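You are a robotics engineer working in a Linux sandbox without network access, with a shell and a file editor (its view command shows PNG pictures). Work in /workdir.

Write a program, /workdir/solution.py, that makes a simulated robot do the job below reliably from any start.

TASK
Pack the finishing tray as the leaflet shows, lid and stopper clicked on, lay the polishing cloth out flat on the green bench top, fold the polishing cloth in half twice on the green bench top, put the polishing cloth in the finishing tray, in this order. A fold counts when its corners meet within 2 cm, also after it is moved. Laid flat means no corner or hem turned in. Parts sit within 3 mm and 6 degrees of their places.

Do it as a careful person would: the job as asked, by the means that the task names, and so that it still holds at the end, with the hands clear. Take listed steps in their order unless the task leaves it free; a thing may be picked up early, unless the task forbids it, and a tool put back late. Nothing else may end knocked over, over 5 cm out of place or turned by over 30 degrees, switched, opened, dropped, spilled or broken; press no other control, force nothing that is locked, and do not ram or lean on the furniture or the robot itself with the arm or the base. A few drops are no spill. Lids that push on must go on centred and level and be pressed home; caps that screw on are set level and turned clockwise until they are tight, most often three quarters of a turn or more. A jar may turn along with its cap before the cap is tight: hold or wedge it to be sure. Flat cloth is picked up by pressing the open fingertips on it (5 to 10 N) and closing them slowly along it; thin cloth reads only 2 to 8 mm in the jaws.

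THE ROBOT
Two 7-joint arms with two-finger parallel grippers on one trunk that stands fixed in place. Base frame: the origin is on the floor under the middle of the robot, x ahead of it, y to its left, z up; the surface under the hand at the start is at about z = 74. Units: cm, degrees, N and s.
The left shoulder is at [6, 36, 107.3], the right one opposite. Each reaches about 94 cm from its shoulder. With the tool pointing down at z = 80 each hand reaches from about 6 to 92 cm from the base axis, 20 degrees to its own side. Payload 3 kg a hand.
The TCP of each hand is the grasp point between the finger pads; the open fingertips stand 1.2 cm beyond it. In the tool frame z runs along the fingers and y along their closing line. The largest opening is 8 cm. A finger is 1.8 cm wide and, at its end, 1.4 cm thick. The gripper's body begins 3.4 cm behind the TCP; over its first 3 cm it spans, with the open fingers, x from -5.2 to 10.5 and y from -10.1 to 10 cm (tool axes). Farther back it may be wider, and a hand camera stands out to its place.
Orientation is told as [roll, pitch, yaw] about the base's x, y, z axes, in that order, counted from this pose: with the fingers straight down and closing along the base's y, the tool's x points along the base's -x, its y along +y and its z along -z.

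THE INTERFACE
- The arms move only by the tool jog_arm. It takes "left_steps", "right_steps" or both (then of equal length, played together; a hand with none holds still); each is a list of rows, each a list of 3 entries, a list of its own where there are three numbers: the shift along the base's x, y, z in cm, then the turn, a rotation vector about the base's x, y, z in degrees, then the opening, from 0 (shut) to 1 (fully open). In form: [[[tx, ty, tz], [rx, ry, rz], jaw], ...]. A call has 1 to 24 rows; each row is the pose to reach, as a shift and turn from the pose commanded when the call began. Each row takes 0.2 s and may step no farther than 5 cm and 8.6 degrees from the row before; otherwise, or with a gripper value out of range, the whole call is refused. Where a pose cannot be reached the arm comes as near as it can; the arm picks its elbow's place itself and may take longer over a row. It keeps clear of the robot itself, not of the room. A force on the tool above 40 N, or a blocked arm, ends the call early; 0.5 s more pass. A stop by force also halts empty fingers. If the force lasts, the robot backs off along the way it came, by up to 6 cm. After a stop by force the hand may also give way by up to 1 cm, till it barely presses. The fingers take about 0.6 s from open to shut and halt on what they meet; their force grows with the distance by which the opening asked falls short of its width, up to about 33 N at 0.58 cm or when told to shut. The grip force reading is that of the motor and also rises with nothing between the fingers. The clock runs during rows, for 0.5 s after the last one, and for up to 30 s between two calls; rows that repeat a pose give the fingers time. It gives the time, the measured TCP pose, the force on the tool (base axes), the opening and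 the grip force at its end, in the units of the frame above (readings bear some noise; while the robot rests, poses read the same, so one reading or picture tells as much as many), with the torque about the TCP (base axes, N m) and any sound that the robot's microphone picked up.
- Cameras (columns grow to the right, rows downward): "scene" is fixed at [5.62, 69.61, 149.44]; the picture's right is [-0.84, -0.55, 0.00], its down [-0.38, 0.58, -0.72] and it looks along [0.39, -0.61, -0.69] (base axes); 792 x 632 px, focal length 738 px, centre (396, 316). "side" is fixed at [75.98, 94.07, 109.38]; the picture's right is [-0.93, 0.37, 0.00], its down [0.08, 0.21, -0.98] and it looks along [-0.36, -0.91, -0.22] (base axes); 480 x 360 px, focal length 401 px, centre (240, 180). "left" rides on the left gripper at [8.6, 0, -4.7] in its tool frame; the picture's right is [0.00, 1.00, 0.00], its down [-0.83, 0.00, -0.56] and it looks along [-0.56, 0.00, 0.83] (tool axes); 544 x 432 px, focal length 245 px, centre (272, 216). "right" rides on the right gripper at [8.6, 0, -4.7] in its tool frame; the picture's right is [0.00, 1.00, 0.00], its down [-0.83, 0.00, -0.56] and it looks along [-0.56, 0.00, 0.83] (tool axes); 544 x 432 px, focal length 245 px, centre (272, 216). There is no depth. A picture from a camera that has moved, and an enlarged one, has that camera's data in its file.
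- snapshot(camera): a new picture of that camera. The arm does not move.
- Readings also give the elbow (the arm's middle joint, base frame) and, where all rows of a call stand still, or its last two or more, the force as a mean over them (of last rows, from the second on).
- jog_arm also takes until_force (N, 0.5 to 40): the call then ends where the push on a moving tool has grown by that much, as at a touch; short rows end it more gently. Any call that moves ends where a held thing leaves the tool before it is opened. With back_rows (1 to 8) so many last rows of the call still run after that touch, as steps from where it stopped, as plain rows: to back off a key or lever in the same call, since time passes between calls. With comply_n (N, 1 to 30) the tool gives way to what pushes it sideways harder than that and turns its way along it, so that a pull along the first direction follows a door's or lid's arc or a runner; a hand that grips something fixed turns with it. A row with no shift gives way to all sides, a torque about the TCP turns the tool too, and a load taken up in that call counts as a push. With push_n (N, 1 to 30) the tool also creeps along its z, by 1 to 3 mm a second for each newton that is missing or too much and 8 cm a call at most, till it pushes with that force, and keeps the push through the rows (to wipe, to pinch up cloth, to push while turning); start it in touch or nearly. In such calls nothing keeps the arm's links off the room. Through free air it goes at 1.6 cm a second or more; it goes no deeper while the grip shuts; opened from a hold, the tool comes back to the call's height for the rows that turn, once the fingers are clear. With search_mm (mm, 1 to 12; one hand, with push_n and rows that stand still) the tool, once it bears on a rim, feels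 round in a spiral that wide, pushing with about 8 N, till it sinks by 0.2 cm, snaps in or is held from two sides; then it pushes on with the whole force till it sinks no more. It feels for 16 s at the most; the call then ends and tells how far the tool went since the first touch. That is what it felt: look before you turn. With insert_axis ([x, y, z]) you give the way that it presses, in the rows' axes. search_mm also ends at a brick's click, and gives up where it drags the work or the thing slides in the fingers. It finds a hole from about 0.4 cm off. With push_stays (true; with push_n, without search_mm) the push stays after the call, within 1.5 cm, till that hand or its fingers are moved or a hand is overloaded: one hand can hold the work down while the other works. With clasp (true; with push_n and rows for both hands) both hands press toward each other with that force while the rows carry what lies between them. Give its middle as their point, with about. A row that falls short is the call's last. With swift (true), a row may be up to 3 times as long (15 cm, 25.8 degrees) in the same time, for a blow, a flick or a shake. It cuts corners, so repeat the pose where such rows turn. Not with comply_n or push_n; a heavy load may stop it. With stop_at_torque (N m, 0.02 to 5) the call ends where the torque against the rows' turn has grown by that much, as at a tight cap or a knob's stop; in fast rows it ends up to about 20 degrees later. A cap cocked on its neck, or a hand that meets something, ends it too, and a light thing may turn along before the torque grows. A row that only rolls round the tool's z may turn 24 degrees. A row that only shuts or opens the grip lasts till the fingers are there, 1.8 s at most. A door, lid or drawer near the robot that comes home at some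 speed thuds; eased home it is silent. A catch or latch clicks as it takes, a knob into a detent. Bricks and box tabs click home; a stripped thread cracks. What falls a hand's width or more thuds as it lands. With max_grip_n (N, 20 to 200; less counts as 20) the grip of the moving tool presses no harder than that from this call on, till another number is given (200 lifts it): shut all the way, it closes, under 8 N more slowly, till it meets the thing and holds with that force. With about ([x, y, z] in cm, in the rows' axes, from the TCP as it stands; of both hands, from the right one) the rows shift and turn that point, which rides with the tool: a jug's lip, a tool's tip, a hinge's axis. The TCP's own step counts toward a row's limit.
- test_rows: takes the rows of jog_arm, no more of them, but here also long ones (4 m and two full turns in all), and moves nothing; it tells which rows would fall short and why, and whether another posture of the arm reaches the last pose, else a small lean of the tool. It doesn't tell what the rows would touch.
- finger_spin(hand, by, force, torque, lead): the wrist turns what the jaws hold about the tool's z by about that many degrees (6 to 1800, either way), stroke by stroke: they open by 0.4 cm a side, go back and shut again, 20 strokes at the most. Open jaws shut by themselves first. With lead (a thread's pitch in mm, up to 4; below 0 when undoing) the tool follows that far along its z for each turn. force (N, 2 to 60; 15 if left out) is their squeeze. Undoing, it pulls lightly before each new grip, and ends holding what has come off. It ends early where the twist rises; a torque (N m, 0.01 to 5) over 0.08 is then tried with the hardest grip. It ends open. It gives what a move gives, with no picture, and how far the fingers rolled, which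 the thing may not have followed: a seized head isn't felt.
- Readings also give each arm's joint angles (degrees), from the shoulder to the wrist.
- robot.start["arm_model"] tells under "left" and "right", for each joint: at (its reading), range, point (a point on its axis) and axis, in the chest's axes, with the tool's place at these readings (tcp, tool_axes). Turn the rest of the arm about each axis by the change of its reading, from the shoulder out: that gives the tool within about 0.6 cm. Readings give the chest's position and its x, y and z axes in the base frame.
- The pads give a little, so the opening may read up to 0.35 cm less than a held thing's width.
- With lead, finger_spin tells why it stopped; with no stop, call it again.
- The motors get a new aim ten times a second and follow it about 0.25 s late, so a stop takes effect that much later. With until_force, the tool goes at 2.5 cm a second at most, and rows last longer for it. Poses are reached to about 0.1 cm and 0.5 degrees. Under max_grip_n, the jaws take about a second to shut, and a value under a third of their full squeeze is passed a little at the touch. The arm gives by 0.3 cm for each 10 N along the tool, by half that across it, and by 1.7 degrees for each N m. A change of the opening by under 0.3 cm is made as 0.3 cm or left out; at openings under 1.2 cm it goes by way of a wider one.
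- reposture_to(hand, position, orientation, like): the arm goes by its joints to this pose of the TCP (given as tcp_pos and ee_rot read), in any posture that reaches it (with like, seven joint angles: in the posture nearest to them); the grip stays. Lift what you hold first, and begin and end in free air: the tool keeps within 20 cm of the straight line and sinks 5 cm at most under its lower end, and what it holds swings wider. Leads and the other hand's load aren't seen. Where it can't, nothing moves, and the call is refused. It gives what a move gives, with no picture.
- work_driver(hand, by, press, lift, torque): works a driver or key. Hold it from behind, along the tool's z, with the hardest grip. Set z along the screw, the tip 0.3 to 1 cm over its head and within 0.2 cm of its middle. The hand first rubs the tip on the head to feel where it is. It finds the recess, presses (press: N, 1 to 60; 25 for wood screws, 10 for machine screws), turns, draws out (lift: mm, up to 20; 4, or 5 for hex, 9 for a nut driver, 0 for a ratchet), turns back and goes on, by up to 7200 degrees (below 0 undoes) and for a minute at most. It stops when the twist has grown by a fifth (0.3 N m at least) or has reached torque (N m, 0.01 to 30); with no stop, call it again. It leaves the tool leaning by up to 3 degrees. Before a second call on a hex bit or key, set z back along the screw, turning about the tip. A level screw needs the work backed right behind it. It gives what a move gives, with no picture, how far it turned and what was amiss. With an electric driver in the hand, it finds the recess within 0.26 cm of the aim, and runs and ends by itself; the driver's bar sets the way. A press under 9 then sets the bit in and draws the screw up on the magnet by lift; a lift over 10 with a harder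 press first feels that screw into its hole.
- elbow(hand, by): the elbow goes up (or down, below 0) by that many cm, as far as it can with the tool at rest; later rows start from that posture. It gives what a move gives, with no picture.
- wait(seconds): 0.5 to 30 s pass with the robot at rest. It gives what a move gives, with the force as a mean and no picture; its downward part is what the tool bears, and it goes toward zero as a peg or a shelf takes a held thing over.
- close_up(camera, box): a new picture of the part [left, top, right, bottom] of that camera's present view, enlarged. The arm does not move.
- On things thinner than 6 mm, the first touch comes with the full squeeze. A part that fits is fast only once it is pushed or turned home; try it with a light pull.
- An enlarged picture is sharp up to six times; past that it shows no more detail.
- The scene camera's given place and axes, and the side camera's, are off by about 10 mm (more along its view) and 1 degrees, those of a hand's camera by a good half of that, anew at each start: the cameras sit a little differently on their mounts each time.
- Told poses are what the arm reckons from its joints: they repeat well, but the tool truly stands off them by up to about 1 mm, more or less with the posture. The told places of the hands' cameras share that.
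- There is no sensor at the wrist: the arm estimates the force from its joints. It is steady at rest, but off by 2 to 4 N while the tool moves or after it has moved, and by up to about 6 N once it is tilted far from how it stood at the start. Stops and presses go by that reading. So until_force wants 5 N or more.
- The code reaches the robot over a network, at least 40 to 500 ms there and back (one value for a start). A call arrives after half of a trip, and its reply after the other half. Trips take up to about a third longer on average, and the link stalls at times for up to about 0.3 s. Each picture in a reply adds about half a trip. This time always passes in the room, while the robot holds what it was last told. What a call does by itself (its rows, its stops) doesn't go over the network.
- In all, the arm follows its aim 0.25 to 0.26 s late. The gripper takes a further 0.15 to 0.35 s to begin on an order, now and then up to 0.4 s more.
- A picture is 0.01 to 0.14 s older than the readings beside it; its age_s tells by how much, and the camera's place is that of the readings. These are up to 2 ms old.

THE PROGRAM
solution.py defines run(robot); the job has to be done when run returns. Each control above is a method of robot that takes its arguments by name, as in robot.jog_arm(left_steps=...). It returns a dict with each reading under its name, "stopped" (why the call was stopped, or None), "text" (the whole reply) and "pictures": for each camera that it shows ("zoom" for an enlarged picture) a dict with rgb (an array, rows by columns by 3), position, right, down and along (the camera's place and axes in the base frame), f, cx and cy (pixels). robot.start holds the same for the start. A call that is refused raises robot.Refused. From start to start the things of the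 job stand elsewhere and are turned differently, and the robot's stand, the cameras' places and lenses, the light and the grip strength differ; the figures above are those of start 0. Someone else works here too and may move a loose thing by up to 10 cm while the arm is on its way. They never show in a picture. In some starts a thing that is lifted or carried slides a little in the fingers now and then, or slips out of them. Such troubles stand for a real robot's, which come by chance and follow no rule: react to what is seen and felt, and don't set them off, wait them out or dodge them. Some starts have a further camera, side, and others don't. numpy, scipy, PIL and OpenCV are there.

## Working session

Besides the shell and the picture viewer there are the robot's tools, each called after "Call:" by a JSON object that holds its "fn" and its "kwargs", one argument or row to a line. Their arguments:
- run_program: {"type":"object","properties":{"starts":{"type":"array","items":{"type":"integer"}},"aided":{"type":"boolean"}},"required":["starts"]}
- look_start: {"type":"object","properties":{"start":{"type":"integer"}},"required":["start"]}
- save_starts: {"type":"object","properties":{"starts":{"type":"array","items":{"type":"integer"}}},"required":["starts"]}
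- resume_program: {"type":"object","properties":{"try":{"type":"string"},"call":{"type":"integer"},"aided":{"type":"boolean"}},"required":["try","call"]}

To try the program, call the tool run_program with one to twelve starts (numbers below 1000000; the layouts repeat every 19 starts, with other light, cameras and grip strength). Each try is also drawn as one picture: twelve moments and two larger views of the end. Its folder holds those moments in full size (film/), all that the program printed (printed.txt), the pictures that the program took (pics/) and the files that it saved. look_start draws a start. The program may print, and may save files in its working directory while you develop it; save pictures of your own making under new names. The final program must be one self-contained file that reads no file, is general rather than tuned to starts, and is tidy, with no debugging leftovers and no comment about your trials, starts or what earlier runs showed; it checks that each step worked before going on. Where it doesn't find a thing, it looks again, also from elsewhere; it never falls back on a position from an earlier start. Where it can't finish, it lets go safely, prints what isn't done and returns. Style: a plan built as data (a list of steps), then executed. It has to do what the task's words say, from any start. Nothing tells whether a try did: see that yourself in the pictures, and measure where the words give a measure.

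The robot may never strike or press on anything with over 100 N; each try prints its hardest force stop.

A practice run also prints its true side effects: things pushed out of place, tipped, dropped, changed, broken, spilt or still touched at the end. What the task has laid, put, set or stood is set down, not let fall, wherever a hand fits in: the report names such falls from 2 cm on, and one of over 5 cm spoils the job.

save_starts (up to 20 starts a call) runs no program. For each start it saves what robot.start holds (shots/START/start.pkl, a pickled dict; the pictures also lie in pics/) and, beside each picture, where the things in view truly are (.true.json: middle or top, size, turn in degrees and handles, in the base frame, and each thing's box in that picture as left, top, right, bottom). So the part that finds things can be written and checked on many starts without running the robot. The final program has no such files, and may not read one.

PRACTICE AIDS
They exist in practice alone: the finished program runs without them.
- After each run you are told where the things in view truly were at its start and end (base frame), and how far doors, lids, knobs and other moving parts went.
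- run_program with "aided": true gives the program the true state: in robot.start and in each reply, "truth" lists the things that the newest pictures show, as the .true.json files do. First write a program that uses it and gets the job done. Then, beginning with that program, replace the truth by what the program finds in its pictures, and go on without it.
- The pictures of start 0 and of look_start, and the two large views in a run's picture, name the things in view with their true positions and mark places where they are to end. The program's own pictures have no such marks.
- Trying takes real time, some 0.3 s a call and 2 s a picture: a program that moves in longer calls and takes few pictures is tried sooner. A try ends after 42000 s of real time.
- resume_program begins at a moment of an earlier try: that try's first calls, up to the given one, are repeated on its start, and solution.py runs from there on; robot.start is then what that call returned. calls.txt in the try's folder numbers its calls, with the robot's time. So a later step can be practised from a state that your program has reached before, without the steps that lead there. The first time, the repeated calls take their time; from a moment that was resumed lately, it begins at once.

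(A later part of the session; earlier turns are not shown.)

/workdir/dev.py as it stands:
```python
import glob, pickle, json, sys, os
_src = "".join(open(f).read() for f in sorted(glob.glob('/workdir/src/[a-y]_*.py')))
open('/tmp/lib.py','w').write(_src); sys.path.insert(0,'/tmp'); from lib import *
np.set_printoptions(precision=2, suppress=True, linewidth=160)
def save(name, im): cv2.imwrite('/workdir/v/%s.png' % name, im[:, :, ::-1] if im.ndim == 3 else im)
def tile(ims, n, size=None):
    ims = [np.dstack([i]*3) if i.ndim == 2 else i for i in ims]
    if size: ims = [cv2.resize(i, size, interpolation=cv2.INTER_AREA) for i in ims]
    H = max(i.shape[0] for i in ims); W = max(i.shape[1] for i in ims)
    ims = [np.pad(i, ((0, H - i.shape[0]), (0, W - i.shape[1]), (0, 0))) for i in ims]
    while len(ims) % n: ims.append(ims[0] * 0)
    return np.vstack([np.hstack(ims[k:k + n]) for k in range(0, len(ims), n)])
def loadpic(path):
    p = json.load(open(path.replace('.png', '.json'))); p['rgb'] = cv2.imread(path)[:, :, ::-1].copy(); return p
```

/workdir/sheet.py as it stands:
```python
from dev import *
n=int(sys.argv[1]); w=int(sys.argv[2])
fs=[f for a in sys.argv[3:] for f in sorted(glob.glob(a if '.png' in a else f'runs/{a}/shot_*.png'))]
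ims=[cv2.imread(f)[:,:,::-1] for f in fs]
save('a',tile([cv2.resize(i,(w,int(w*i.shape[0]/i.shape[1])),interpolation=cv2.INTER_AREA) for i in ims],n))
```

```bash
cd /workdir/runs && for s in 2 4 3; do echo "== $s"; sed -n '12,200p' 038_start$s/log.txt | cut -c1-250 | head -48; done
```

```text
== 2
#28  t=43 (1s) l [52.04, 27.05, 111.96] [0, -4, 0] w7.99 F[-0.2, -0.8, -1.1] e-2 r [52.03, -27.01, 111.99] [0, -5, 0] w7.99 F[0.5, 2.4, -1.2] e1  
#31  t=45 (1s) l [45.96, 27.0, 112.08] [0, 28, 0] w7.99 F[1.7, 0.7, -0.6] e-1 r [45.88, -26.95, 112.08] [0, 28, 0] w7.99 F[1.1, -1.9, -2.2] e1  
#34  t=62 (8s) r [38.04, -58.02, 115.92] [0, 0, 0] w7.99 F[1.6, 0.1, -1.5] e10  
#35  t=65 (2s) l [43.97, 36.82, 86.97] [0, 0, 2] w7.99 F[-0.9, -0.3, 0.8] e-0  
measured wax tin Place(foot=array([40.09, 36.63, 74.  ]), yaw=np.float64(0.0), tilt=0, score=np.float64(0.33932367557141085)) {'centre': [40.1, 36.7, 76.0], 'yaw': -25.0, 'tilt': 0, 'foot_top_z': [74.0, 78.0]}
#37  t=67 (1s) l [40.17, 36.64, 80.68] [0, 0, 1] w7.22 F[0.1, -1.7, 1.2] e0  
#39  t=69 (1s) l [40.1, 36.66, 77.92] [0, 0, 1] w7.22 F[-0.3, 1.5, 0.0] e-0  
#40  t=71 (2s) l [40.02, 36.6, 77.92] [0, 0, 1] w5.11 F[0.2, 0.0, 0.7] e-0  
inhand taken wax tin [ 0.09 -0.01 -0.  ] tilt 0 w 5.11
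#42  t=75 (5s) l [47.97, 2.02, 79.13] [0, 0, -20] w5.07 F[-1.1, -2.1, -3.0] e3  
slid wax tin [-0.08  0.    0.1 ] 0.1 0.32
inhand held wax tin [ 0.03 -0.02  0.01] tilt 0 w 5.07
#44  t=78 (2s) l [47.95, 1.97, 77.95] [0, 0, -20] w5.07 F[0.7, -2.5, -2.4] e3 stopped in row 6 (left hand): TOUCH was asked; the commanded pose now lies  
#45  t=79 (1s) l [47.95, 1.97, 77.95] [0, 0, -20] w6.59 F[0.6, -3.1, -2.1] e3  
#46  t=80 (1s) l [47.91, 2.05, 86.94] [0, 0, -20] w6.59 F[-1.5, -1.6, -2.0] e2  
#47  t=84 (2s) l [43.03, 30.0, 102.09] [0, 0, -10] w6.59 F[-0.2, -0.8, -0.3] e1  
#48  t=87 (2s) l [38.05, 57.95, 116.08] [0, 0, 0] w6.59 F[1.4, -1.9, -1.2] e8  
#49  t=90 (2s) r [47.99, -11.39, 115.9] [0, 0, 24] w7.99 F[1.2, -1.1, -1.6] e-1  
#50  t=94 (2s) r [51.41, 4.1, 87.01] [0, 0, 32] w7.99 F[1.0, -1.5, -0.9] e2  
measured wax tin Place(foot=array([47.98,  2.02, 74.  ]), yaw=np.float64(0.0), tilt=0, score=np.float64(0.3402520569855463)) {'centre': [48.0, 2.0, 76.0], 'yaw': -51.0, 'tilt': 0, 'foot_top_z': [74.0, 78.0]}
#52  t=95 (1s) r [47.95, 1.97, 80.68] [0, 0, 32] w7.22 F[-0.9, -0.6, -0.7] e2  
#54  t=97 (1s) r [47.93, 2.03, 89.66] [0, 0, 32] w7.22 F[-0.8, -0.3, -2.0] e2  
#55  t=99 (1s) l [38.07, 57.92, 116.06] [0, 0, 0] w6.59 F[-0.1, 0.9, -0.2] e8 r [47.98, 2.1, 102.05] [0, 0, 32] w7.22 F[-0.1, 1.6, -1.6] e1  
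#56  t=102 (2s) l [51.96, 27.03, 112.06] [0, -5, 0] w7.96 F[0.7, 0.1, -0.3] e-1 r [51.96, -27.01, 112.05] [0, -5, 0] w7.99 F[-0.1, 1.3, -0.9] e0  
#59  t=104 (1s) l [46.03, 27.05, 111.95] [0, 28, 0] w7.96 F[-0.1, -0.5, -1.1] e-0 r [46.04, -26.94, 111.95] [0, 28, 0] w7.99 F[-0.5, 0.9, -1.9] e0  
#62  t=108 (2s) l [38.01, 58.03, 116.01] [0, 0, 0] w7.96 F[-0.5, -0.6, -0.3] e8  
#63  t=112 (2s) r [45.14, -0.62, 87.03] [0, 0, 33] w7.99 F[-0.3, 0.4, 0.1] e1  
measured wax tin Place(foot=array([41.76, -2.71, 74.  ]), yaw=np.float64(0.0), tilt=0, score=np.float64(0.3238357059196483)) {'centre': [41.7, -2.8, 76.0], 'yaw': -58.0, 'tilt': 0, 'foot_top_z': [74.0, 78.0]}
#65  t=114 (1s) r [41.67, -2.67, 80.68] [0, 0, 33] w7.22 F[1.7, 0.0, -2.0] e2  
#67  t=116 (1s) r [41.83, -2.78, 77.82] [0, 0, 33] w7.22 F[0.0, -1.9, -1.2] e2  
#68  t=118 (2s) r [41.82, -2.7, 77.82] [0, 0, 33] w5.11 F[-0.4, -0.2, -0.7] e2  
inhand taken wax tin [ 0.07 -0.16 -0.  ] tilt 0 w 5.11
#70  t=122 (4s) r [66.68, -19.64, 85.88] [0, 0, 1] w3.33 F[1.0, 0.2, -0.3] e-0 stopped in row 17 (right hand): the held thing left the tool; the commanded 
TROUBLE the wax tin left the fingers
#71  t=124 (1s) l [38.03, 58.0, 116.03] [0, 0, 0] w7.96 F[0.5, -2.4, -0.6] e8 r [66.65, -19.68, 102.08] [0, 0, 1] w0.00 F[0.3, 0.1, -1.9] e-0  
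#72  t=126 (2s) l [52.05, 26.99, 111.95] [0, -5, 0] w7.96 F[-1.1, -1.4, -0.5] e-1 r [52.03, -26.95, 111.89] [0, -5, 0] w7.99 F[1.5, 0.5, -1.3] e0  
#75  t=129 (1s) l [45.97, 26.98, 112.08] [0, 28, 0] w7.96 F[1.3, -2.8, 1.8] e-0 r [46.02, -27.06, 112.09] [0, 28, 0] w7.99 F[-0.1, 0.2, 0.8] e0  
#78  t=132 (2s) l [52.01, 17.03, 103.93] [0, -5, 0] w7.96 F[-2.0, -0.9, 0.9] e-1 r [52.01, -16.98, 103.93] [0, -4, 0] w7.99 F[1.6, -0.7, 0.6] e-0  
#81  t=134 (1s) l [45.93, 16.95, 104.1] [0, 28, 0] w7.96 F[-0.4, -3.3, -1.5] e-0 r [45.96, -16.99, 104.07] [0, 28, 0] w7.99 F[0.3, 0.1, -0.2] e-0  
#84  t=138 (2s) l [51.96, 38.01, 105.99] [0, -5, 0] w7.96 F[1.5, -3.0, -1.3] e0 r [52.0, -38.02, 106.03] [0, -5, 0] w7.99 F[1.6, 0.4, -1.9] e1  
#87  t=140 (1s) l [46.05, 38.03, 105.95] [0, 28, 0] w7.96 F[-0.1, -1.3, 0.8] e0 r [46.03, -37.95, 105.94] [0, 28, 0] w7.99 F[-0.6, 0.3, -0.7] e1  
#90  t=144 (2s) r [38.02, -58.05, 116.01] [0, 0, 0] w7.99 F[0.1, 2.9, -0.7] e8  
#91  t=147 (2s) l [64.25, 37.76, 87.05] [0, -15, 30] w7.96 F[-1.1, -0.1, -0.6] e0  
measured wax tin Place(foot=array([61.99, 35.57, 74.  ]), yaw=np.float64(0.0), tilt=0, score=np.float64(0.17901181236595573)) {'centre': [67.4, -10.8, 76.6], 'yaw': -1.0, 'tilt': 90, 'foot_top_z': [73.0, 80.2]}
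#93  t=149 (1s) l [61.99, 35.52, 80.85] [0, -15, 50] w7.18 F[-0.4, -1.6, 2.1] e-1  
#95  t=151 (1s) l [61.92, 35.59, 89.86] [0, -15, 50] w7.18 F[-0.8, -1.7, -2.8] e-0  
#96  t=152 (1s) l [61.93, 35.65, 102.05] [0, -15, 50] w7.18 F[-0.8, -1.5, -0.2] e0 r [38.04, -58.02, 115.98] [0, 0, 0] w7.99 F[-0.2, 1.0, -0.6] e8  
#97  t=155 (2s) l [51.98, 26.93, 111.95] [0, -5, 0] w7.88 F[0.6, -2.6, -0.5] e2 r [51.99, -26.96, 112.04] [0, -5, 0] w7.99 F[2.2, -0.2, -0.3] e-1  
== 4
#30  t=44 (1s) l [46.02, 27.01, 111.98] [0, 28, 0] w8.01 F[0.7, 1.1, -2.4] e0 r [46.02, -27.02, 112.02] [0, 28, 0] w8.01 F[0.8, -2.1, -0.9] e-1  
#33  t=61 (9s) l [38.0, 57.97, 115.98] [0, 0, 0] w8.01 F[-1.1, 0.9, -1.2] e11  
#34  t=65 (3s) r [50.25, 25.64, 111.94] [0, 1, -22] w8.01 F[-1.5, 0.3, -0.5] e0  
#35  t=65 (1s) r [50.25, 25.62, 112.01] [0, 1, -22] w8.01 F[-0.9, 0.3, -0.9] e0  
#36 reposture_to t=67 (1s) r [50.42, 27.24, 99.97] [0, 0, -22] w8.01 F[-0.3, 0.7, -0.9] e-1  
#37  t=68 (1s) r [50.54, 27.25, 87.08] [0, 0, -22] w8.01 F[-0.1, 0.0, -0.2] e-1  
measured wax tin Place(foot=array([46.81, 28.77, 74.  ]), yaw=np.float64(0.0), tilt=0, score=np.float64(0.3387232458780664)) {'centre': [46.9, 28.8, 76.0], 'yaw': 95.0, 'tilt': 0, 'foot_top_z': [74.0, 78.0]}
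#39  t=70 (1s) r [46.76, 28.72, 80.67] [0, 0, -22] w7.20 F[-0.7, 0.6, 0.5] e-1  
#41  t=72 (1s) r [46.81, 28.81, 77.83] [0, 0, -22] w7.20 F[-0.6, 0.2, -0.9] e-1  
#42  t=74 (2s) r [46.78, 28.83, 77.87] [0, 0, -22] w5.10 F[-1.1, 0.5, -1.9] e-1  
inhand taken wax tin [-0.07  0.02 -0.  ] tilt 0 w 5.1
#44  t=79 (5s) r [57.31, -6.92, 82.56] [0, 0, -11] w5.10 F[-0.7, 0.7, -1.7] e-2  
#45  t=83 (4s) r [67.04, -39.98, 85.79] [0, 0, 0] w0.00 F[-1.5, 0.2, -0.7] e-2 stopped in row 16 (right hand): the held thing left the tool; the commanded 
TROUBLE the wax tin left the fingers
#46  t=84 (1s) l [38.02, 57.93, 115.95] [0, 0, 0] w8.01 F[-0.1, 1.8, -0.9] e11 r [67.05, -39.99, 102.0] [0, 0, 0] w0.00 F[-0.9, -0.5, -1.2] e-1  
#47  t=88 (2s) l [51.89, 27.12, 112.03] [0, -5, 0] w8.01 F[0.0, 1.7, 0.0] e1 r [52.05, -27.02, 111.98] [0, -5, 0] w8.01 F[0.3, -0.5, -0.4] e0  
#50  t=91 (2s) l [46.05, 26.96, 112.01] [0, 28, 0] w8.01 F[1.5, 1.8, -1.7] e0 r [45.96, -26.99, 112.1] [0, 28, 0] w8.01 F[-0.4, -1.4, -1.5] e0  
#53  t=94 (2s) l [52.05, 16.92, 103.99] [0, -5, 0] w8.01 F[-1.0, 1.6, -1.8] e-0 r [52.01, -16.99, 103.9] [0, -5, 0] w8.01 F[-1.1, -1.0, -0.6] e-0  
#56  t=96 (1s) l [45.99, 17.03, 103.97] [0, 27, 0] w8.01 F[1.1, 0.8, -0.7] e-0 r [45.97, -16.98, 104.1] [0, 28, 1] w8.01 F[0.3, -1.2, -2.7] e-0  
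#59  t=100 (2s) l [51.93, 38.02, 106.06] [0, -4, 0] w8.01 F[1.3, 1.6, 0.4] e2 r [52.0, -38.0, 105.93] [0, -5, 0] w8.01 F[-0.4, 0.9, -0.7] e1  
#62  t=102 (1s) l [46.02, 37.97, 105.91] [0, 28, 0] w8.01 F[0.9, 0.3, -0.9] e1 r [45.98, -38.0, 105.99] [0, 28, 0] w8.01 F[-0.3, -2.1, -2.3] e1  
TROUBLE no hand fits round the wax tin
TROUBLE no hand fits round the wax tin
TROUBLE no hand fits round the wax tin
PACKED False 64
== 3
#30  t=53 (1s) l [46.03, 26.95, 112.02] [0, 28, 0] w8.00 F[1.6, -0.9, 2.3] e0 r [46.03, -26.95, 111.97] [0, 28, 0] w8.00 F[1.5, -0.2, 0.4] e0  
#33  t=72 (10s) l [37.93, 57.96, 115.94] [0, 0, 0] w8.00 F[0.1, 0.2, -1.1] e9  
#34  t=76 (2s) r [44.3, 8.6, 87.01] [0, 0, 40] w8.00 F[0.0, -0.7, -0.2] e3  
measured wax tin Place(foot=array([41.27,  6.07, 74.  ]), yaw=np.float64(0.0), tilt=0, score=np.float64(0.3473413222821952)) {'centre': [41.2, 6.1, 76.0], 'yaw': 160.0, 'tilt': 0, 'foot_top_z': [74.0, 78.0]}
#36  t=78 (1s) r [41.29, 5.99, 80.64] [0, 0, 30] w7.21 F[0.9, -1.1, 0.3] e3  
#38  t=81 (1s) r [41.31, 6.09, 77.89] [0, 0, 30] w7.21 F[0.9, -0.8, 0.2] e3  
#39  t=83 (1s) r [41.3, 6.1, 77.91] [0, 0, 30] w5.08 F[1.0, -0.4, 0.6] e3  
inhand taken wax tin [0.05 0.04 0.  ] tilt 0 w 5.08
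#41  t=87 (4s) r [54.87, -13.14, 78.92] [0, 0, 14] w5.00 F[-0.2, 0.0, -0.5] e1  
#42  t=90 (3s) r [67.11, -30.52, 85.79] [0, 0, 0] w5.00 F[0.1, -1.0, -0.5] e-0  
slid wax tin [ 0.89 -0.    1.01] 0.7 0.33
inhand held wax tin [0.86 0.01 0.98] tilt 0 w 5.0
tray Place(foot=array([ 52.05, -38.06,  74.  ]), yaw=np.float64(-0.03639497183528473), tilt=0.0, score=np.float64(0.17791671944261878))
#45  t=95 (4s) r [63.32, -30.45, 81.57] [0, 0, 0] w5.00 F[2.3, -0.7, 4.4] e-0  
#46  t=96 (1s) r [63.34, -30.44, 81.55] [0, 0, 0] w5.00 F[3.4, -0.3, 6.6] e-0  
#47  t=97 (1s) r [63.28, -30.45, 81.39] [0, 0, 0] w5.00 F[5.1, 0.3, 7.5] e-0  
#48  t=98 (2s) r [63.4, -30.46, 81.19] [0, 0, 0] w5.00 F[0.9, -0.7, -1.1] e-0 stopped in row 3 (right hand): TOUCH was asked; the commanded pose now lies 
#49  t=116 (22s) r [64.25, -29.97, 80.48] [0, 1, -1] w5.00 F[0.1, -0.5, 6.9] e-0  {'the right tool went since': [0.65, 0.51, -0.54]}
wax tin short 1.37
#50  t=118 (2s) r [67.1, -30.55, 85.49] [0, 0, 0] w5.00 F[0.8, 0.1, -0.4] e-0  
slid wax tin [ 1.97 -0.    0.43] 20.5 0.22
inhand held wax tin [1.97 0.07 0.37] tilt 39 w 5.0
tray Place(foot=array([ 51.76, -37.66,  74.  ]), yaw=np.float64(-0.34055476260867956), tilt=0.0, score=np.float64(0.1636978516994979))
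#53  t=123 (4s) r [62.93, -30.08, 81.28] [0, 0, 0] w5.00 F[0.0, -0.9, -1.1] e-0  
#54  t=124 (1s) r [62.92, -30.08, 81.28] [0, 0, 0] w5.00 F[-0.1, -0.9, -1.1] e-0  
#55  t=125 (1s) r [62.96, -30.22, 81.34] [0, 0, -1] w5.00 F[-0.2, -0.5, -1.8] e-0  
#56  t=127 (2s) r [63.01, -30.22, 80.88] [0, 0, -1] w5.00 F[1.4, -1.2, -1.3] e-0 stopped in row 4 (right hand): TOUCH was asked; the commanded pose now lies 
#57  t=140 (18s) r [63.51, -30.64, 79.95] [0, 3, 2] w5.03 F[-0.7, -0.9, -0.1] e0 stopped in row 4 (right hand): it sank and bears again, or is held from two {'the right tool went since': [0.44, -0.44, -0.89]}
wax tin short 0.84
#58  t=143 (3s) r [66.9, -30.06, 85.82] [0, 0, 0] w5.03 F[0.6, -0.1, -1.4] e-0  
slid wax tin [-0.33 -0.    0.29] 8.1 0.22
inhand held wax tin [ 2.25  0.04 -0.18] tilt 57 w 5.03
tray Place(foot=array([ 51.15, -38.11,  74.  ]), yaw=np.float64(-0.2485994770260253), tilt=0.0, score=np.float64(0.1662708229628608))
#61  t=148 (4s) r [62.32, -30.59, 81.32] [0, 0, 0] w5.03 F[0.5, -0.5, 0.7] e-0  
#62  t=149 (2s) r [62.44, -30.57, 80.97] [0, 0, 0] w5.03 F[0.3, 0.3, 0.2] e-0 stopped in row 4 (right hand): TOUCH was asked; the commanded pose now lies 
#63  t=152 (4s) r [62.83, -30.65, 79.98] [0, 1, 0] w5.03 F[-0.4, -1.2, -0.5] e0 stopped in row 4 (right hand): it sank and bears again, or is held from two {'the right tool went since': [0.3, -0.07, -0.59]}
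wax tin short 0.87
TROUBLE the wax tin does not go into its pocket
#64  t=156 (3s) r [52.83, -12.73, 78.96] [0, 0, -13] w0.16 F[0.4, -0.8, -0.6] e-0 stopped in row 12 (right hand): the held thing left the tool; the commanded 
FAILED Slipped('the wax tin left the fingers')
```

```bash
cd /workdir/runs && for s in 0 1 2 3 4 5 6 7 8 9 14 16; do echo "== $s: $(grep -c . 038_start$s/log.txt) lines"; grep -E "inhand held|left the tool|passed its limit|block" 038_start$s/log.txt | grep -v "cork" | awk '/inhand held/{s=$0; gsub(/[\[\]]/," ",s); n=split(s,a," "); x=a[n-6]; z=a[n-4]; t=a[n-2]; if (x>0.3||x<-0.3||z>0.3||z<-0.3||t>4) print; next} {print}' | cut -c1-200; done
```

```text
== 0: 210 lines
== 1: 207 lines
== 2: 143 lines
#70  t=122 (4s) r [66.68, -19.64, 85.88] [0, 0, 1] w3.33 F[1.0, 0.2, -0.3] e-0 stopped in row 17 (right hand): the held thing left the tool; the commanded 
== 3: 51 lines
inhand held wax tin [0.86 0.01 0.98] tilt 0 w 5.0
inhand held wax tin [1.97 0.07 0.37] tilt 39 w 5.0
inhand held wax tin [ 2.25  0.04 -0.18] tilt 57 w 5.03
#64  t=156 (3s) r [52.83, -12.73, 78.96] [0, 0, -13] w0.16 F[0.4, -0.8, -0.6] e-0 stopped in row 12 (right hand): the held thing left the tool; the commanded 
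== 4: 36 lines
#45  t=83 (4s) r [67.04, -39.98, 85.79] [0, 0, 0] w0.00 F[-1.5, 0.2, -0.7] e-2 stopped in row 16 (right hand): the held thing left the tool; the commanded 
== 5: 131 lines
#65  t=104 (1s) r [57.41, -13.68, 76.68] [0, 0, 17] w0.39 F[-0.6, 0.5, 0.5] e-2 stopped in row 1 (right hand): the held thing left the tool; the commanded  
#108  t=206 (5s) r [54.81, -16.76, 78.68] [0, -1, -12] w5.70 F[-3.6, 1.6, 1.3] e-3 stopped in row 11 (right hand): the force on the tool passed its limit at 8 
inhand held wax tin lid [-0.57 -0.01 -1.74] tilt 50 w 5.69
inhand held wax tin lid [-0.   -0.01 -0.3 ] tilt 25 w 5.68
== 6: 209 lines
== 7: 432 lines
#127  t=286 (2s) r [29.87, -14.08, 75.51] [0, 0, -20] w5.65 F[-1.1, -0.3, 0.3] e0 stopped in row 4 (right hand): the force on the tool passed its limit at 40 
#302  t=664 (5s) l [39.26, 36.65, 75.24] [0, 0, 72] w3.09 F[-1.3, 1.2, 1.5] e1 stopped in row 7 (left hand): the force on the tool passed its limit at 78  
#341  t=768 (24s) l [47.26, 17.86, 75.44] [0, 0, -175] w0.78 F[-0.1, 0.4, 0.5] e5 r [33.59, 8.23, 75.53] [0, -15, 36] w0.55 F[0.5, -0.2, 0.1] e1 stopped in row 13 (left hand): the held thing left the 
#364  t=811 (4s) l [36.34, 9.4, 75.42] [0, 0, -92] w3.99 F[0.5, 2.6, 0.0] e3 r [21.24, -8.04, 75.42] [0, 0, 7] w3.99 F[-0.6, -0.3, 2.2] e5 stopped in row 3 (right hand): the force on the tool passed i
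#380  t=839 (15s) l [30.32, 10.45, 75.64] [0, 0, -134] w1.51 F[0.0, 0.2, 0.6] e-0 r [44.53, -8.7, 75.37] [0, 0, -2] w1.47 F[-0.6, 0.1, 1.1] e4 stopped in row 10 (left hand): the held thing left the to
#422  t=928 (29s) l [31.17, 1.81, 75.4] [0, 0, -3] w0.38 F[-1.7, -0.5, 2.1] e2 r [48.36, -19.84, 75.39] [0, 0, 29] w0.48 F[-0.9, -0.6, 1.6] e1 stopped in row 14 (right hand): the held thing left the t
#437  t=957 (22s) l [50.42, 14.87, 75.39] [0, 0, -124] w0.44 F[-1.7, 1.4, -0.8] e-6 r [48.79, -14.91, 75.48] [0, 0, 5] w0.42 F[-1.2, -1.0, 1.4] e2 stopped in row 14 (right hand): the held thing left t
#447  t=978 (5s) l [21.7, 18.5, 76.88] [-27, -15, -117] w4.43 F[0.5, 0.3, 1.9] e-6 r [22.22, -18.07, 76.25] [4, 30, 9] w4.58 F[-0.9, 1.0, 1.7] e-0 stopped in row 2 (left hand): the force on the tool p
== 8: 275 lines
#102  t=218 (2s) r [46.97, -5.96, 75.54] [0, 0, -20] w5.66 F[0.5, 0.7, -1.5] e4 stopped in row 4 (right hand): the force on the tool passed its limit at 40 
#172  t=413 (5s) r [53.89, -30.63, 78.68] [-1, 0, -13] w5.73 F[-0.3, -0.8, 1.3] e1 stopped in row 9 (right hand): the force on the tool passed its limit at 51 {'heard': 'snap'}
inhand held wax tin lid [-0.32 -0.04 -1.51] tilt 0 w 5.77
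== 9: 198 lines
#87  t=184 (5s) r [46.22, -14.55, 78.13] [0, 0, -13] w5.70 F[2.6, 0.5, -0.3] e3 stopped in row 11 (right hand): the force on the tool passed its limit at 4 
inhand held wax tin lid [-0.21  0.03 -1.92] tilt 37 w 5.7
== 14: 283 lines
#85  t=200 (5s) r [60.67, -23.11, 78.94] [0, 0, -12] w5.73 F[-1.1, -3.3, 0.9] e-2 stopped in row 11 (right hand): the force on the tool passed its limit at 8 
inhand held wax tin lid [-0.31  0.07 -1.5 ] tilt 60 w 5.73
== 16: 356 lines
#261  t=566 (8s) l [48.53, 6.27, 75.46] [0, 0, -70] w3.62 F[-0.2, -0.6, 1.7] e-2 r [29.6, -6.64, 75.6] [0, -15, -13] w3.60 F[-0.4, -0.1, 0.9] e-8 stopped in row 4 (right hand): the force on the tool p
#276  t=596 (33s) l [33.66, 10.69, 75.55] [0, 0, -74] w0.38 F[-0.3, -1.6, 1.8] e-2 r [31.5, -8.55, 75.41] [0, 0, 42] w0.22 F[-1.0, -2.2, 11.3] e2 stopped in row 15 (right hand): the force on the tool 
#297  t=639 (11s) l [36.52, 14.27, 75.41] [0, 0, -124] w2.58 F[0.1, -0.9, 2.5] e17 r [42.88, -7.9, 75.56] [0, -15, 10] w2.64 F[-1.2, -1.2, 0.4] e7 stopped in row 7 (left hand): the force on the tool p
#373  t=826 (18s) l [36.91, 15.46, 75.39] [0, 0, 33] w0.34 F[0.5, -0.9, 0.0] e-8 r [53.56, -3.98, 75.35] [0, 0, 0] w0.40 F[-0.5, 0.0, -1.0] e4 stopped in row 14 (left hand): the held thing left the to
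```

```bash
cd /workdir && python3 sheet.py 5 400 038_start7 038_start16 && grep -hE "CLOTH" runs/038_start7/log.txt runs/038_start16/log.txt | cut -c1-210
```

```text
CLOTH #278 look1  A229 sides [19.6 14.8 16.9  8.9] 54.3,25.5,0.1 48.6,17.0,0.4 67.7,13.7,0.1 64.4,28.4,0.1 | pairs 10.2 10.5 top 6.7 open 0.25
CLOTH #285 pinched [0.25] 53.5,25.9,0.1 50.0,17.4,5.8 67.8,13.7,0.1 64.4,28.4,0.1 | pairs 10.8 11.2 top 6.6 open 0.25
CLOTH #297 look2 trail A352 sides [16.7 25.1 11.6 29. ] 38.8,27.1,0.1 39.3,39.4,0.3 36.1,8.5,0.1 46.7,3.5,0.2 | pairs 11.7 12.3 top 4.7 open 0.34
CLOTH #304 pinched [0.21] 38.8,27.1,0.1 39.7,39.3,3.1 36.1,8.5,0.1 46.7,3.5,0.2 | pairs 11.7 12.6 top 5.1 open 0.33
CLOTH #316 look3 trail A451 sides [22.2 35.8  5.2 25.2] 37.8,13.0,0.1 42.2,36.2,3.5 37.1,10.1,0.1 45.2,-1.5,0.1 | pairs 3.0 14.1 top 3.5 open 0.42
CLOTH #323 pinched [0.23] 37.6,14.3,0.1 39.4,38.9,6.7 37.1,11.3,0.1 45.9,0.4,0.1 | pairs 3.0 14.0 top 6.7 open 0.39
CLOTH #335 look4 trail A499 sides [22.6 19.1 14.4 25.5] 40.8,19.7,0.1 43.9,35.5,2.2 38.1,17.7,1.6 32.8,4.0,0.5 | pairs 3.7 14.7 top 3.8 open 0.46
CLOTH #343 pinched [0.21, 0.21] 42.4,17.3,0.1 37.3,42.3,-4.9 39.8,16.7,1.9 32.7,5.5,1.6 | pairs 3.2 13.3 top 4.4 open 0.46
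CLOTH #348 hang gap 17.0 38.9,14.8,27.4 28.8,7.8,6.2 38.4,-11.9,8.8 38.4,-10.6,35.8 | pairs 22.1 24.5 top 38.4 open 0.14
CLOTH #359 look5 toward A592 sides [24.6 23.3 18.  24.5] 29.8,14.2,0.2 39.9,10.4,0.4 45.7,-13.3,0.1 25.8,-10.2,0.1 | pairs 10.8 20.1 top 4.4 open 0.55
CLOTH #366 pinched [0.0, 0.0] 30.7,13.6,0.1 40.2,11.1,0.1 45.7,-13.3,0.1 26.7,-10.4,0.5 | pairs 9.8 19.2 top 4.3 open 0.55
CLOTH #374 look6 miss A601 sides [24.9 24.3 17.5 23.8] 30.7,13.6,0.1 40.2,11.1,0.1 45.7,-13.3,0.1 26.7,-10.4,0.5 | pairs 9.8 19.2 top 4.3 open 0.55
CLOTH #382 pinched [0.17, 0.0] 32.1,12.4,3.4 39.2,12.4,0.1 45.7,-14.1,0.1 26.6,-10.5,0.4 | pairs 7.8 19.4 top 5.7 open 0.55
CLOTH #390 look7 miss A607 sides [25.1 26.4 16.  23.4] 31.8,12.7,0.1 39.2,12.4,0.1 45.7,-14.1,0.1 26.6,-10.5,0.5 | pairs 7.4 19.4 top 3.3 open 0.56
CLOTH #397 pinched [0.29, 0.15] 30.1,14.1,5.0 37.8,13.9,0.1 47.4,-11.4,0.4 27.9,-10.7,0.4 | pairs 9.1 19.5 top 5.9 open 0.50
CLOTH #402 hang gap 33.0 38.9,19.3,38.9 36.5,6.4,22.1 38.0,-17.8,33.7 33.3,3.6,15.8 | pairs 7.6 21.3 top 39.7 open 0.16
CLOTH #417 look8 away A579 sides [ 5.  39.6 30.8 27.9] 54.0,18.3,0.1 36.9,6.1,0.1 48.7,-22.4,0.1 26.9,2.3,0.1 | pairs 10.7 21.0 top 4.0 open 0.53
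CLOTH #424 pinched [0.0, 0.48] 52.8,18.6,0.1 37.4,4.2,0.5 47.5,-20.5,3.1 26.6,0.2,0.1 | pairs 11.5 21.1 top 4.7 open 0.53
CLOTH #432 look9 miss A593 sides [31.6 39.6 12.2 20.4] 52.8,18.6,0.1 37.4,4.2,0.5 49.0,-22.8,0.1 26.6,0.2,0.1 | pairs 11.5 21.1 top 3.8 open 0.54
CLOTH #439 pinched [0.21, 0.19] 53.1,17.8,5.8 38.2,3.4,0.3 52.9,-19.0,0.1 27.7,-0.2,0.1 | pairs 11.1 21.4 top 5.8 open 0.50
CLOTH #443 hang gap 36.9 39.0,21.5,39.6 36.5,-2.3,18.8 39.7,-19.0,31.3 36.0,-1.0,16.8 | pairs 2.4 21.1 top 39.6 open 0.12
CLOTH #454 look10 toward A328 sides [25.9 27.7  2.6 37.9] 18.6,18.6,0.1 35.1,-4.7,0.2 24.3,-24.6,0.1 37.3,-2.7,0.6 | pairs 3.0 22.6 top 2.9 open 0.33
CLOTH #214 look1  A215 sides [15.5 14.5 16.1  8.7] 62.3,25.0,0.1 61.0,17.2,2.3 74.5,25.9,0.1 72.0,32.5,0.1 | pairs 7.1 8.2 top 6.2 open 0.24
CLOTH #221 pinched [0.27] 62.3,25.0,0.1 61.0,17.2,2.3 74.7,26.7,0.1 71.0,31.9,0.1 | pairs 6.4 8.2 top 6.0 open 0.21
CLOTH #233 look2 trail A411 sides [15.6 20.3 17.9 30.7] 54.1,9.3,0.1 55.6,2.2,0.1 46.3,22.8,0.1 50.0,33.8,0.1 | pairs 7.3 11.6 top 4.0 open 0.39
CLOTH #240 pinched [0.38, 0.19] 53.3,9.4,0.1 52.9,2.4,0.1 47.2,23.8,0.1 49.5,30.9,0.2 | pairs 7.0 7.5 top 4.8 open 0.34
CLOTH #244 hang gap 19.0 45.4,-5.0,23.0 45.7,-10.1,24.7 48.7,9.0,18.1 46.7,7.6,28.7 | pairs 5.4 10.9 top 38.7 open 0.16
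CLOTH #255 look3 toward A446 sides [16.5 22.4 18.7 28.8] 41.6,-5.1,0.1 44.4,-13.5,0.3 47.0,10.9,0.1 38.5,10.3,0.1 | pairs 8.5 8.9 top 4.1 open 0.42
CLOTH #263 pinched [0.0, 0.0] 41.6,-5.6,0.1 44.4,-13.8,0.3 48.1,11.1,0.1 38.6,10.3,0.1 | pairs 8.7 9.5 top 4.0 open 0.44
CLOTH #271 look4 miss A464 sides [16.7 22.8 18.3 29.2] 41.6,-5.6,0.1 44.4,-13.8,0.3 48.1,11.1,0.1 38.6,10.3,0.1 | pairs 8.7 9.5 top 4.0 open 0.44
CLOTH #278 pinched [0.37, 0.22] 40.7,-9.7,0.1 40.6,-14.4,0.3 47.7,11.7,0.1 36.8,9.2,0.2 | pairs 4.7 11.2 top 5.8 open 0.38
CLOTH #281 hang gap 22.3 45.3,-6.4,23.2 48.7,-10.9,26.3 48.1,7.3,17.1 44.8,9.8,30.0 | pairs 6.4 13.5 top 39.1 open 0.16
CLOTH #292 look5 toward A409 sides [15.2 17.6 19.4 28.2] 38.3,-6.4,0.1 44.8,-11.7,0.3 46.5,9.2,0.1 33.4,9.4,0.1 | pairs 8.4 13.1 top 4.5 open 0.39
CLOTH #299 pinched [0.0, 0.83] 38.3,-6.4,0.7 44.7,-10.1,0.9 46.8,9.1,0.1 33.3,8.4,0.1 | pairs 7.4 13.5 top 5.9 open 0.38
CLOTH #307 look6 miss A410 sides [15.4 16.9 19.4 27. ] 38.3,-6.4,0.1 44.9,-11.9,0.3 46.8,9.1,0.1 33.3,8.4,0.1 | pairs 8.6 13.5 top 4.5 open 0.40
CLOTH #315 pinched [0.27] 38.3,-6.4,0.8 45.2,-12.5,0.4 48.3,7.8,3.9 33.3,8.4,0.1 | pairs 9.2 15.5 top 4.9 open 0.40
CLOTH #327 look7 trail A292 sides [12.9 30.9  9.1 21.7] 49.3,2.5,0.1 45.4,13.7,1.6 51.9,37.6,0.9 48.6,18.8,0.0 | pairs 6.2 12.0 top 3.8 open 0.29
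CLOTH #334 pinched [0.37] 50.2,4.3,0.1 45.8,15.3,1.6 51.3,39.0,4.0 48.7,20.5,0.0 | pairs 6.2 11.9 top 7.1 open 0.28
CLOTH #346 look8 trail A465 sides [20.3 29.  12.3 21.5] 52.1,2.5,0.1 45.8,20.3,0.9 46.0,33.3,0.2 55.2,18.9,0.1 | pairs 9.5 13.0 top 4.1 open 0.43
CLOTH #354 pinched [1.01, 0.26] 48.3,2.9,0.1 45.0,21.0,0.8 44.7,32.5,1.3 54.9,18.8,0.1 | pairs 10.2 11.5 top 5.1 open 0.40
CLOTH #357 hang gap 20.3 43.2,-16.4,21.0 45.8,-7.4,30.6 50.8,15.0,26.2 48.6,-3.2,6.6 | pairs 13.4 20.3 top 39.2 open 0.13
CLOTH #368 look9 toward A632 sides [26.5 29.2 11.5 27.6] 43.0,-15.2,0.4 36.0,-7.8,0.3 37.2,17.6,0.2 57.9,-3.9,0.3 | pairs 10.2 18.7 top 3.6 open 0.59
CLOTH #375 pinched [0.19, 0.0] 43.0,-15.1,0.5 36.0,-7.8,0.3 37.4,15.7,3.1 58.5,-3.7,0.2 | pairs 10.1 19.2 top 4.7 open 0.60
CLOTH #383 look10 miss A662 sides [27.  29.6 11.8 27.8] 43.0,-15.1,0.5 36.0,-7.8,0.3 36.9,17.8,0.1 58.5,-3.7,0.2 | pairs 10.1 19.2 top 3.6 open 0.62
```

View /workdir/v/a.png

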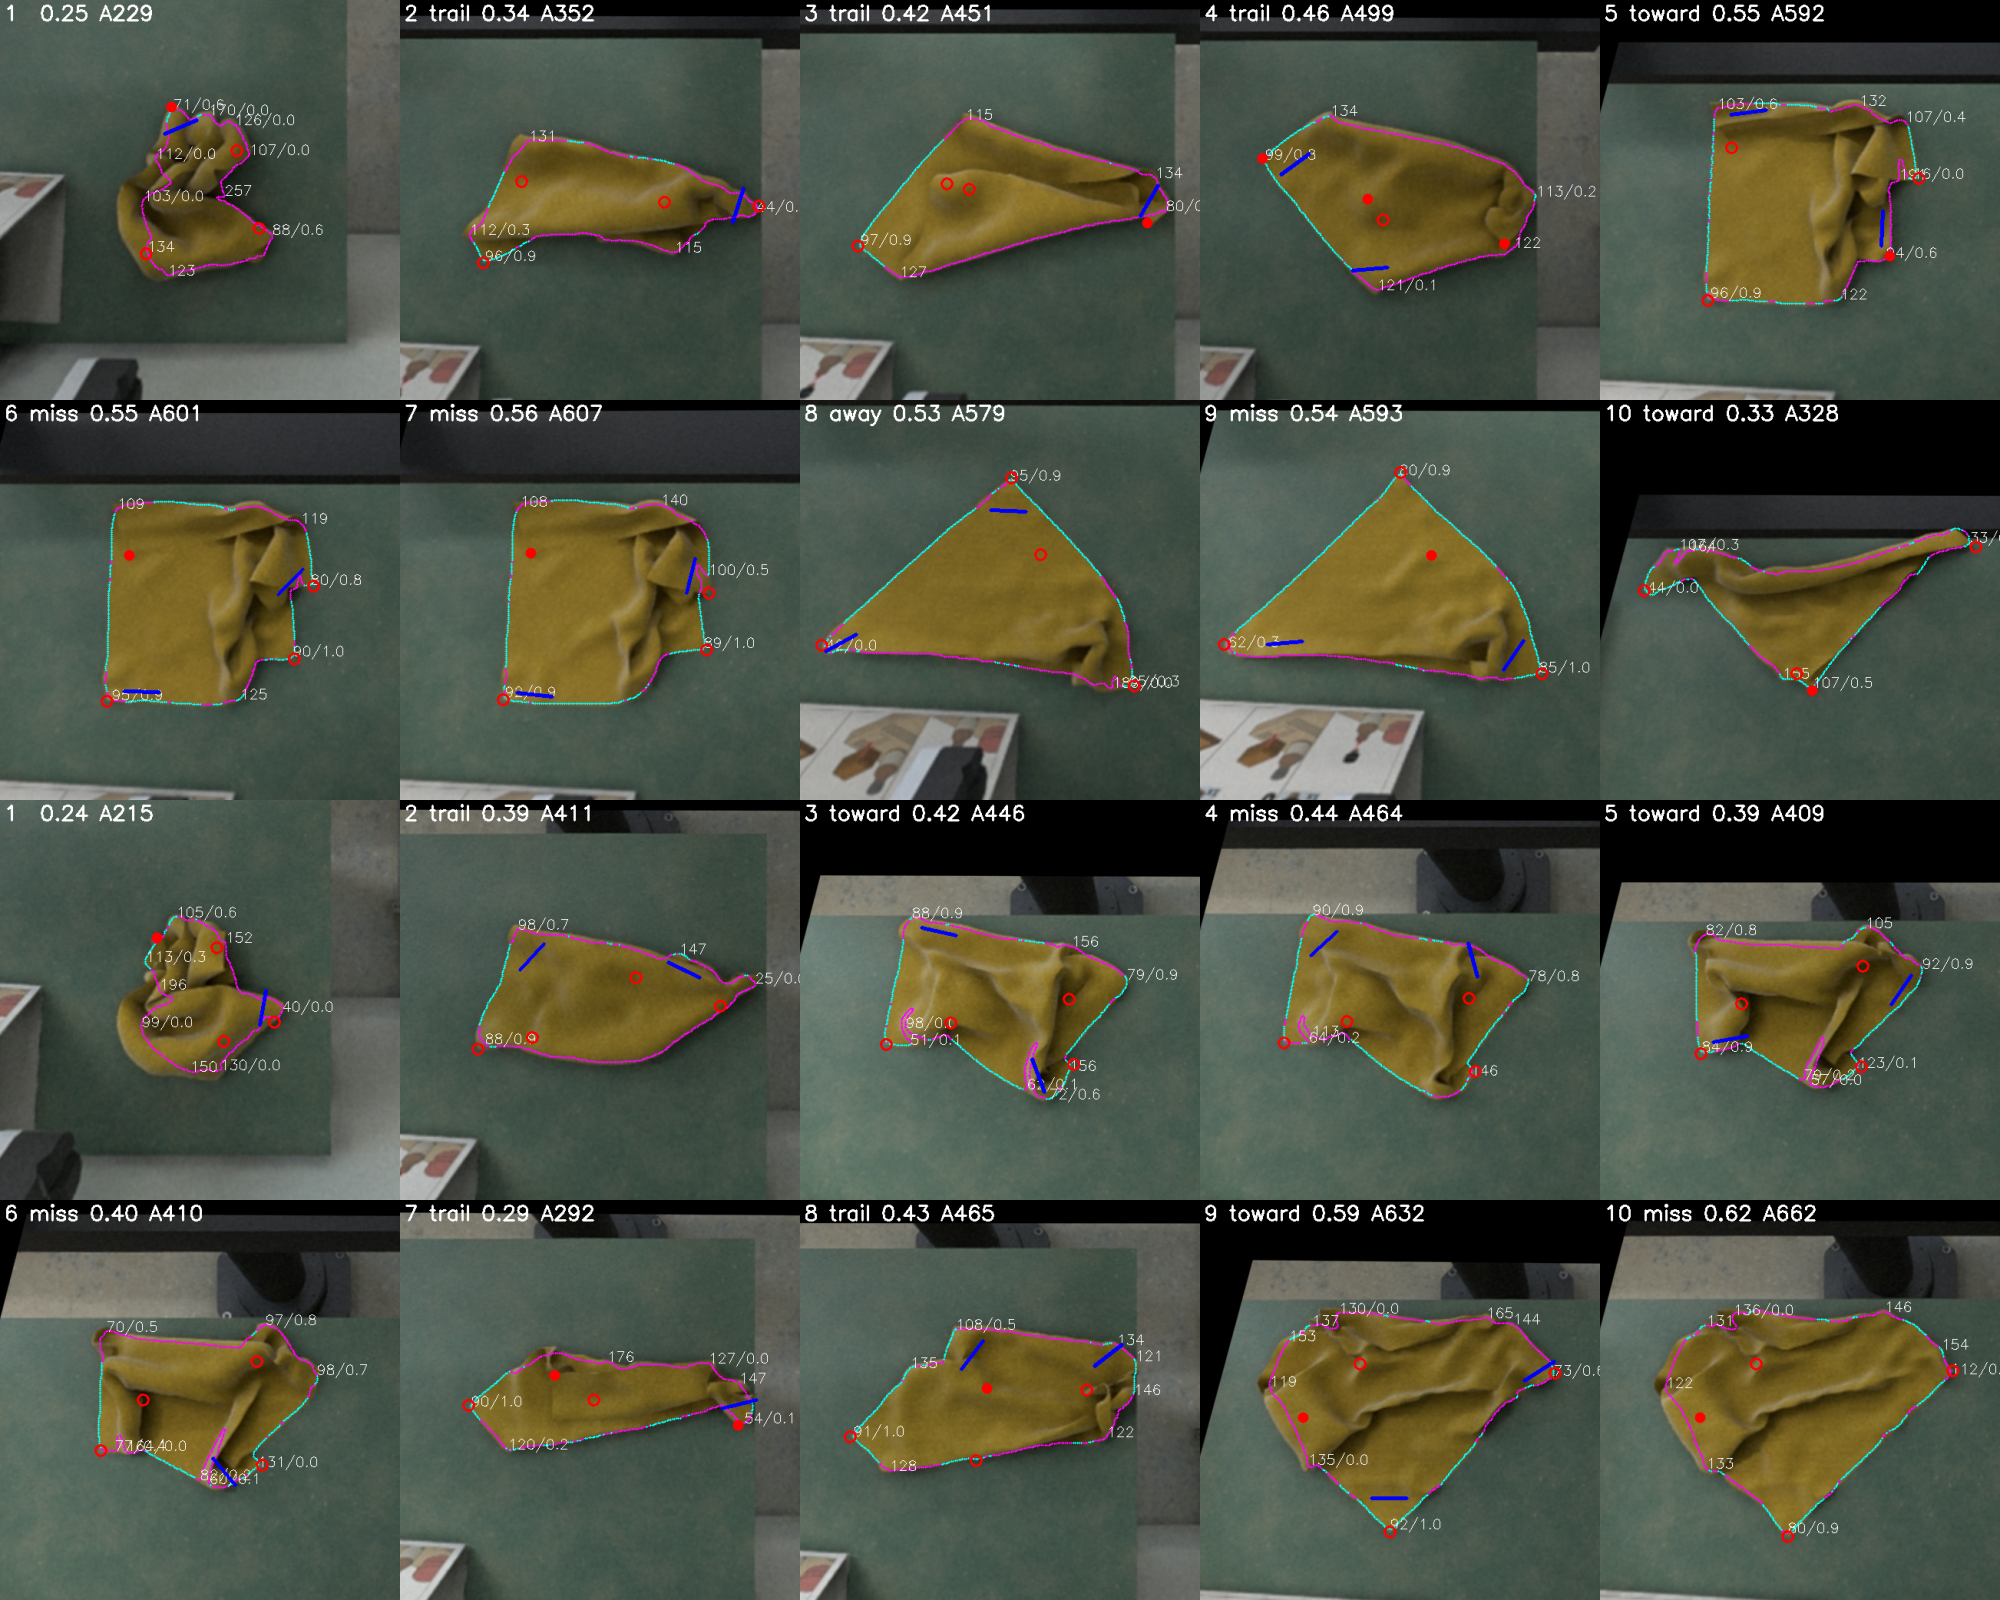

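```bash
cd /workdir && grep -l push_n exp/*.py src_old1/*.py | tr '\n' ' '; echo; grep -h push_n exp/c*.py | cut -c1-200 | sort | uniq | head; echo; grep -H "passed its limit" runs/0[0-3]*/log.txt | sed -E 's/ e-?[0-9]+ / /g; s/F\[[^]]*\]//g' | cut -c6-210 | head -50; for s in 7 16 0; do grep -oE "\([0-9]+s\)" runs/038_start$s/log.txt | tr -d '(s)' | awk '{t+=$1} END {print t, NR}'; done; which gcc g++ clang cc; python3 -c "import numba" ; python3 -c "import mujoco"; nproc
```

```text
src_old1/f_pack.py 

006_start14/log.txt:#104  t=194 (1s) l [55.09, 23.51, 76.9] [-0.1, -15.0, 6.1] w1.09  stopped in row 2 (left hand): the force on the tool passed its limit at 46  {'stops so far': '1, the hardest at 46 N'}
038_start14/log.txt:#85  t=200 (5s) r [60.67, -23.11, 78.94] [0, 0, -12] w5.73  stopped in row 11 (right hand): the force on the tool passed its limit at 8 
038_start16/log.txt:#261  t=566 (8s) l [48.53, 6.27, 75.46] [0, 0, -70] w3.62  r [29.6, -6.64, 75.6] [0, -15, -13] w3.60  stopped in row 4 (right hand): the force on the tool passed its limit at 65 
038_start16/log.txt:#276  t=596 (33s) l [33.66, 10.69, 75.55] [0, 0, -74] w0.38  r [31.5, -8.55, 75.41] [0, 0, 42] w0.22  stopped in row 15 (right hand): the force on the tool passed its limit at 5 
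038_start16/log.txt:#297  t=639 (11s) l [36.52, 14.27, 75.41] [0, 0, -124] w2.58  r [42.88, -7.9, 75.56] [0, -15, 10] w2.64  stopped in row 7 (left hand): the force on the tool passed its limit at 56  
038_start5/log.txt:#108  t=206 (5s) r [54.81, -16.76, 78.68] [0, -1, -12] w5.70  stopped in row 11 (right hand): the force on the tool passed its limit at 8 
038_start7/log.txt:#127  t=286 (2s) r [29.87, -14.08, 75.51] [0, 0, -20] w5.65  stopped in row 4 (right hand): the force on the tool passed its limit at 40 
038_start7/log.txt:#302  t=664 (5s) l [39.26, 36.65, 75.24] [0, 0, 72] w3.09  stopped in row 7 (left hand): the force on the tool passed its limit at 78  
038_start7/log.txt:#364  t=811 (4s) l [36.34, 9.4, 75.42] [0, 0, -92] w3.99  r [21.24, -8.04, 75.42] [0, 0, 7] w3.99  stopped in row 3 (right hand): the force on the tool passed its limit at 56 
038_start7/log.txt:#447  t=978 (5s) l [21.7, 18.5, 76.88] [-27, -15, -117] w4.43  r [22.22, -18.07, 76.25] [4, 30, 9] w4.58  stopped in row 2 (left hand): the force on the tool passed its limit at 64  
038_start8/log.txt:#102  t=218 (2s) r [46.97, -5.96, 75.54] [0, 0, -20] w5.66  stopped in row 4 (right hand): the force on the tool passed its limit at 40 
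038_start8/log.txt:#172  t=413 (5s) r [53.89, -30.63, 78.68] [-1, 0, -13] w5.73  stopped in row 9 (right hand): the force on the tool passed its limit at 51 {'heard': 'snap'}
038_start9/log.txt:#87  t=184 (5s) r [46.22, -14.55, 78.13] [0, 0, -13] w5.70  stopped in row 11 (right hand): the force on the tool passed its limit at 4 
1688 299
1507 250
658 130
2which: no gcc in (/usr/local/sbin:/usr/local/bin:/usr/sbin:/usr/bin:/sbin:/bin)
which: no g++ in (/usr/local/sbin:/usr/local/bin:/usr/sbin:/usr/bin:/sbin:/bin)
which: no clang in (/usr/local/sbin:/usr/local/bin:/usr/sbin:/usr/bin:/sbin:/bin)
which: no cc in (/usr/local/sbin:/usr/local/bin:/usr/sbin:/usr/bin:/sbin:/bin)
Traceback (most recent call last):
  File "<string>", line 1, in <module>
    import numba
ModuleNotFoundError: No module named 'numba'
```

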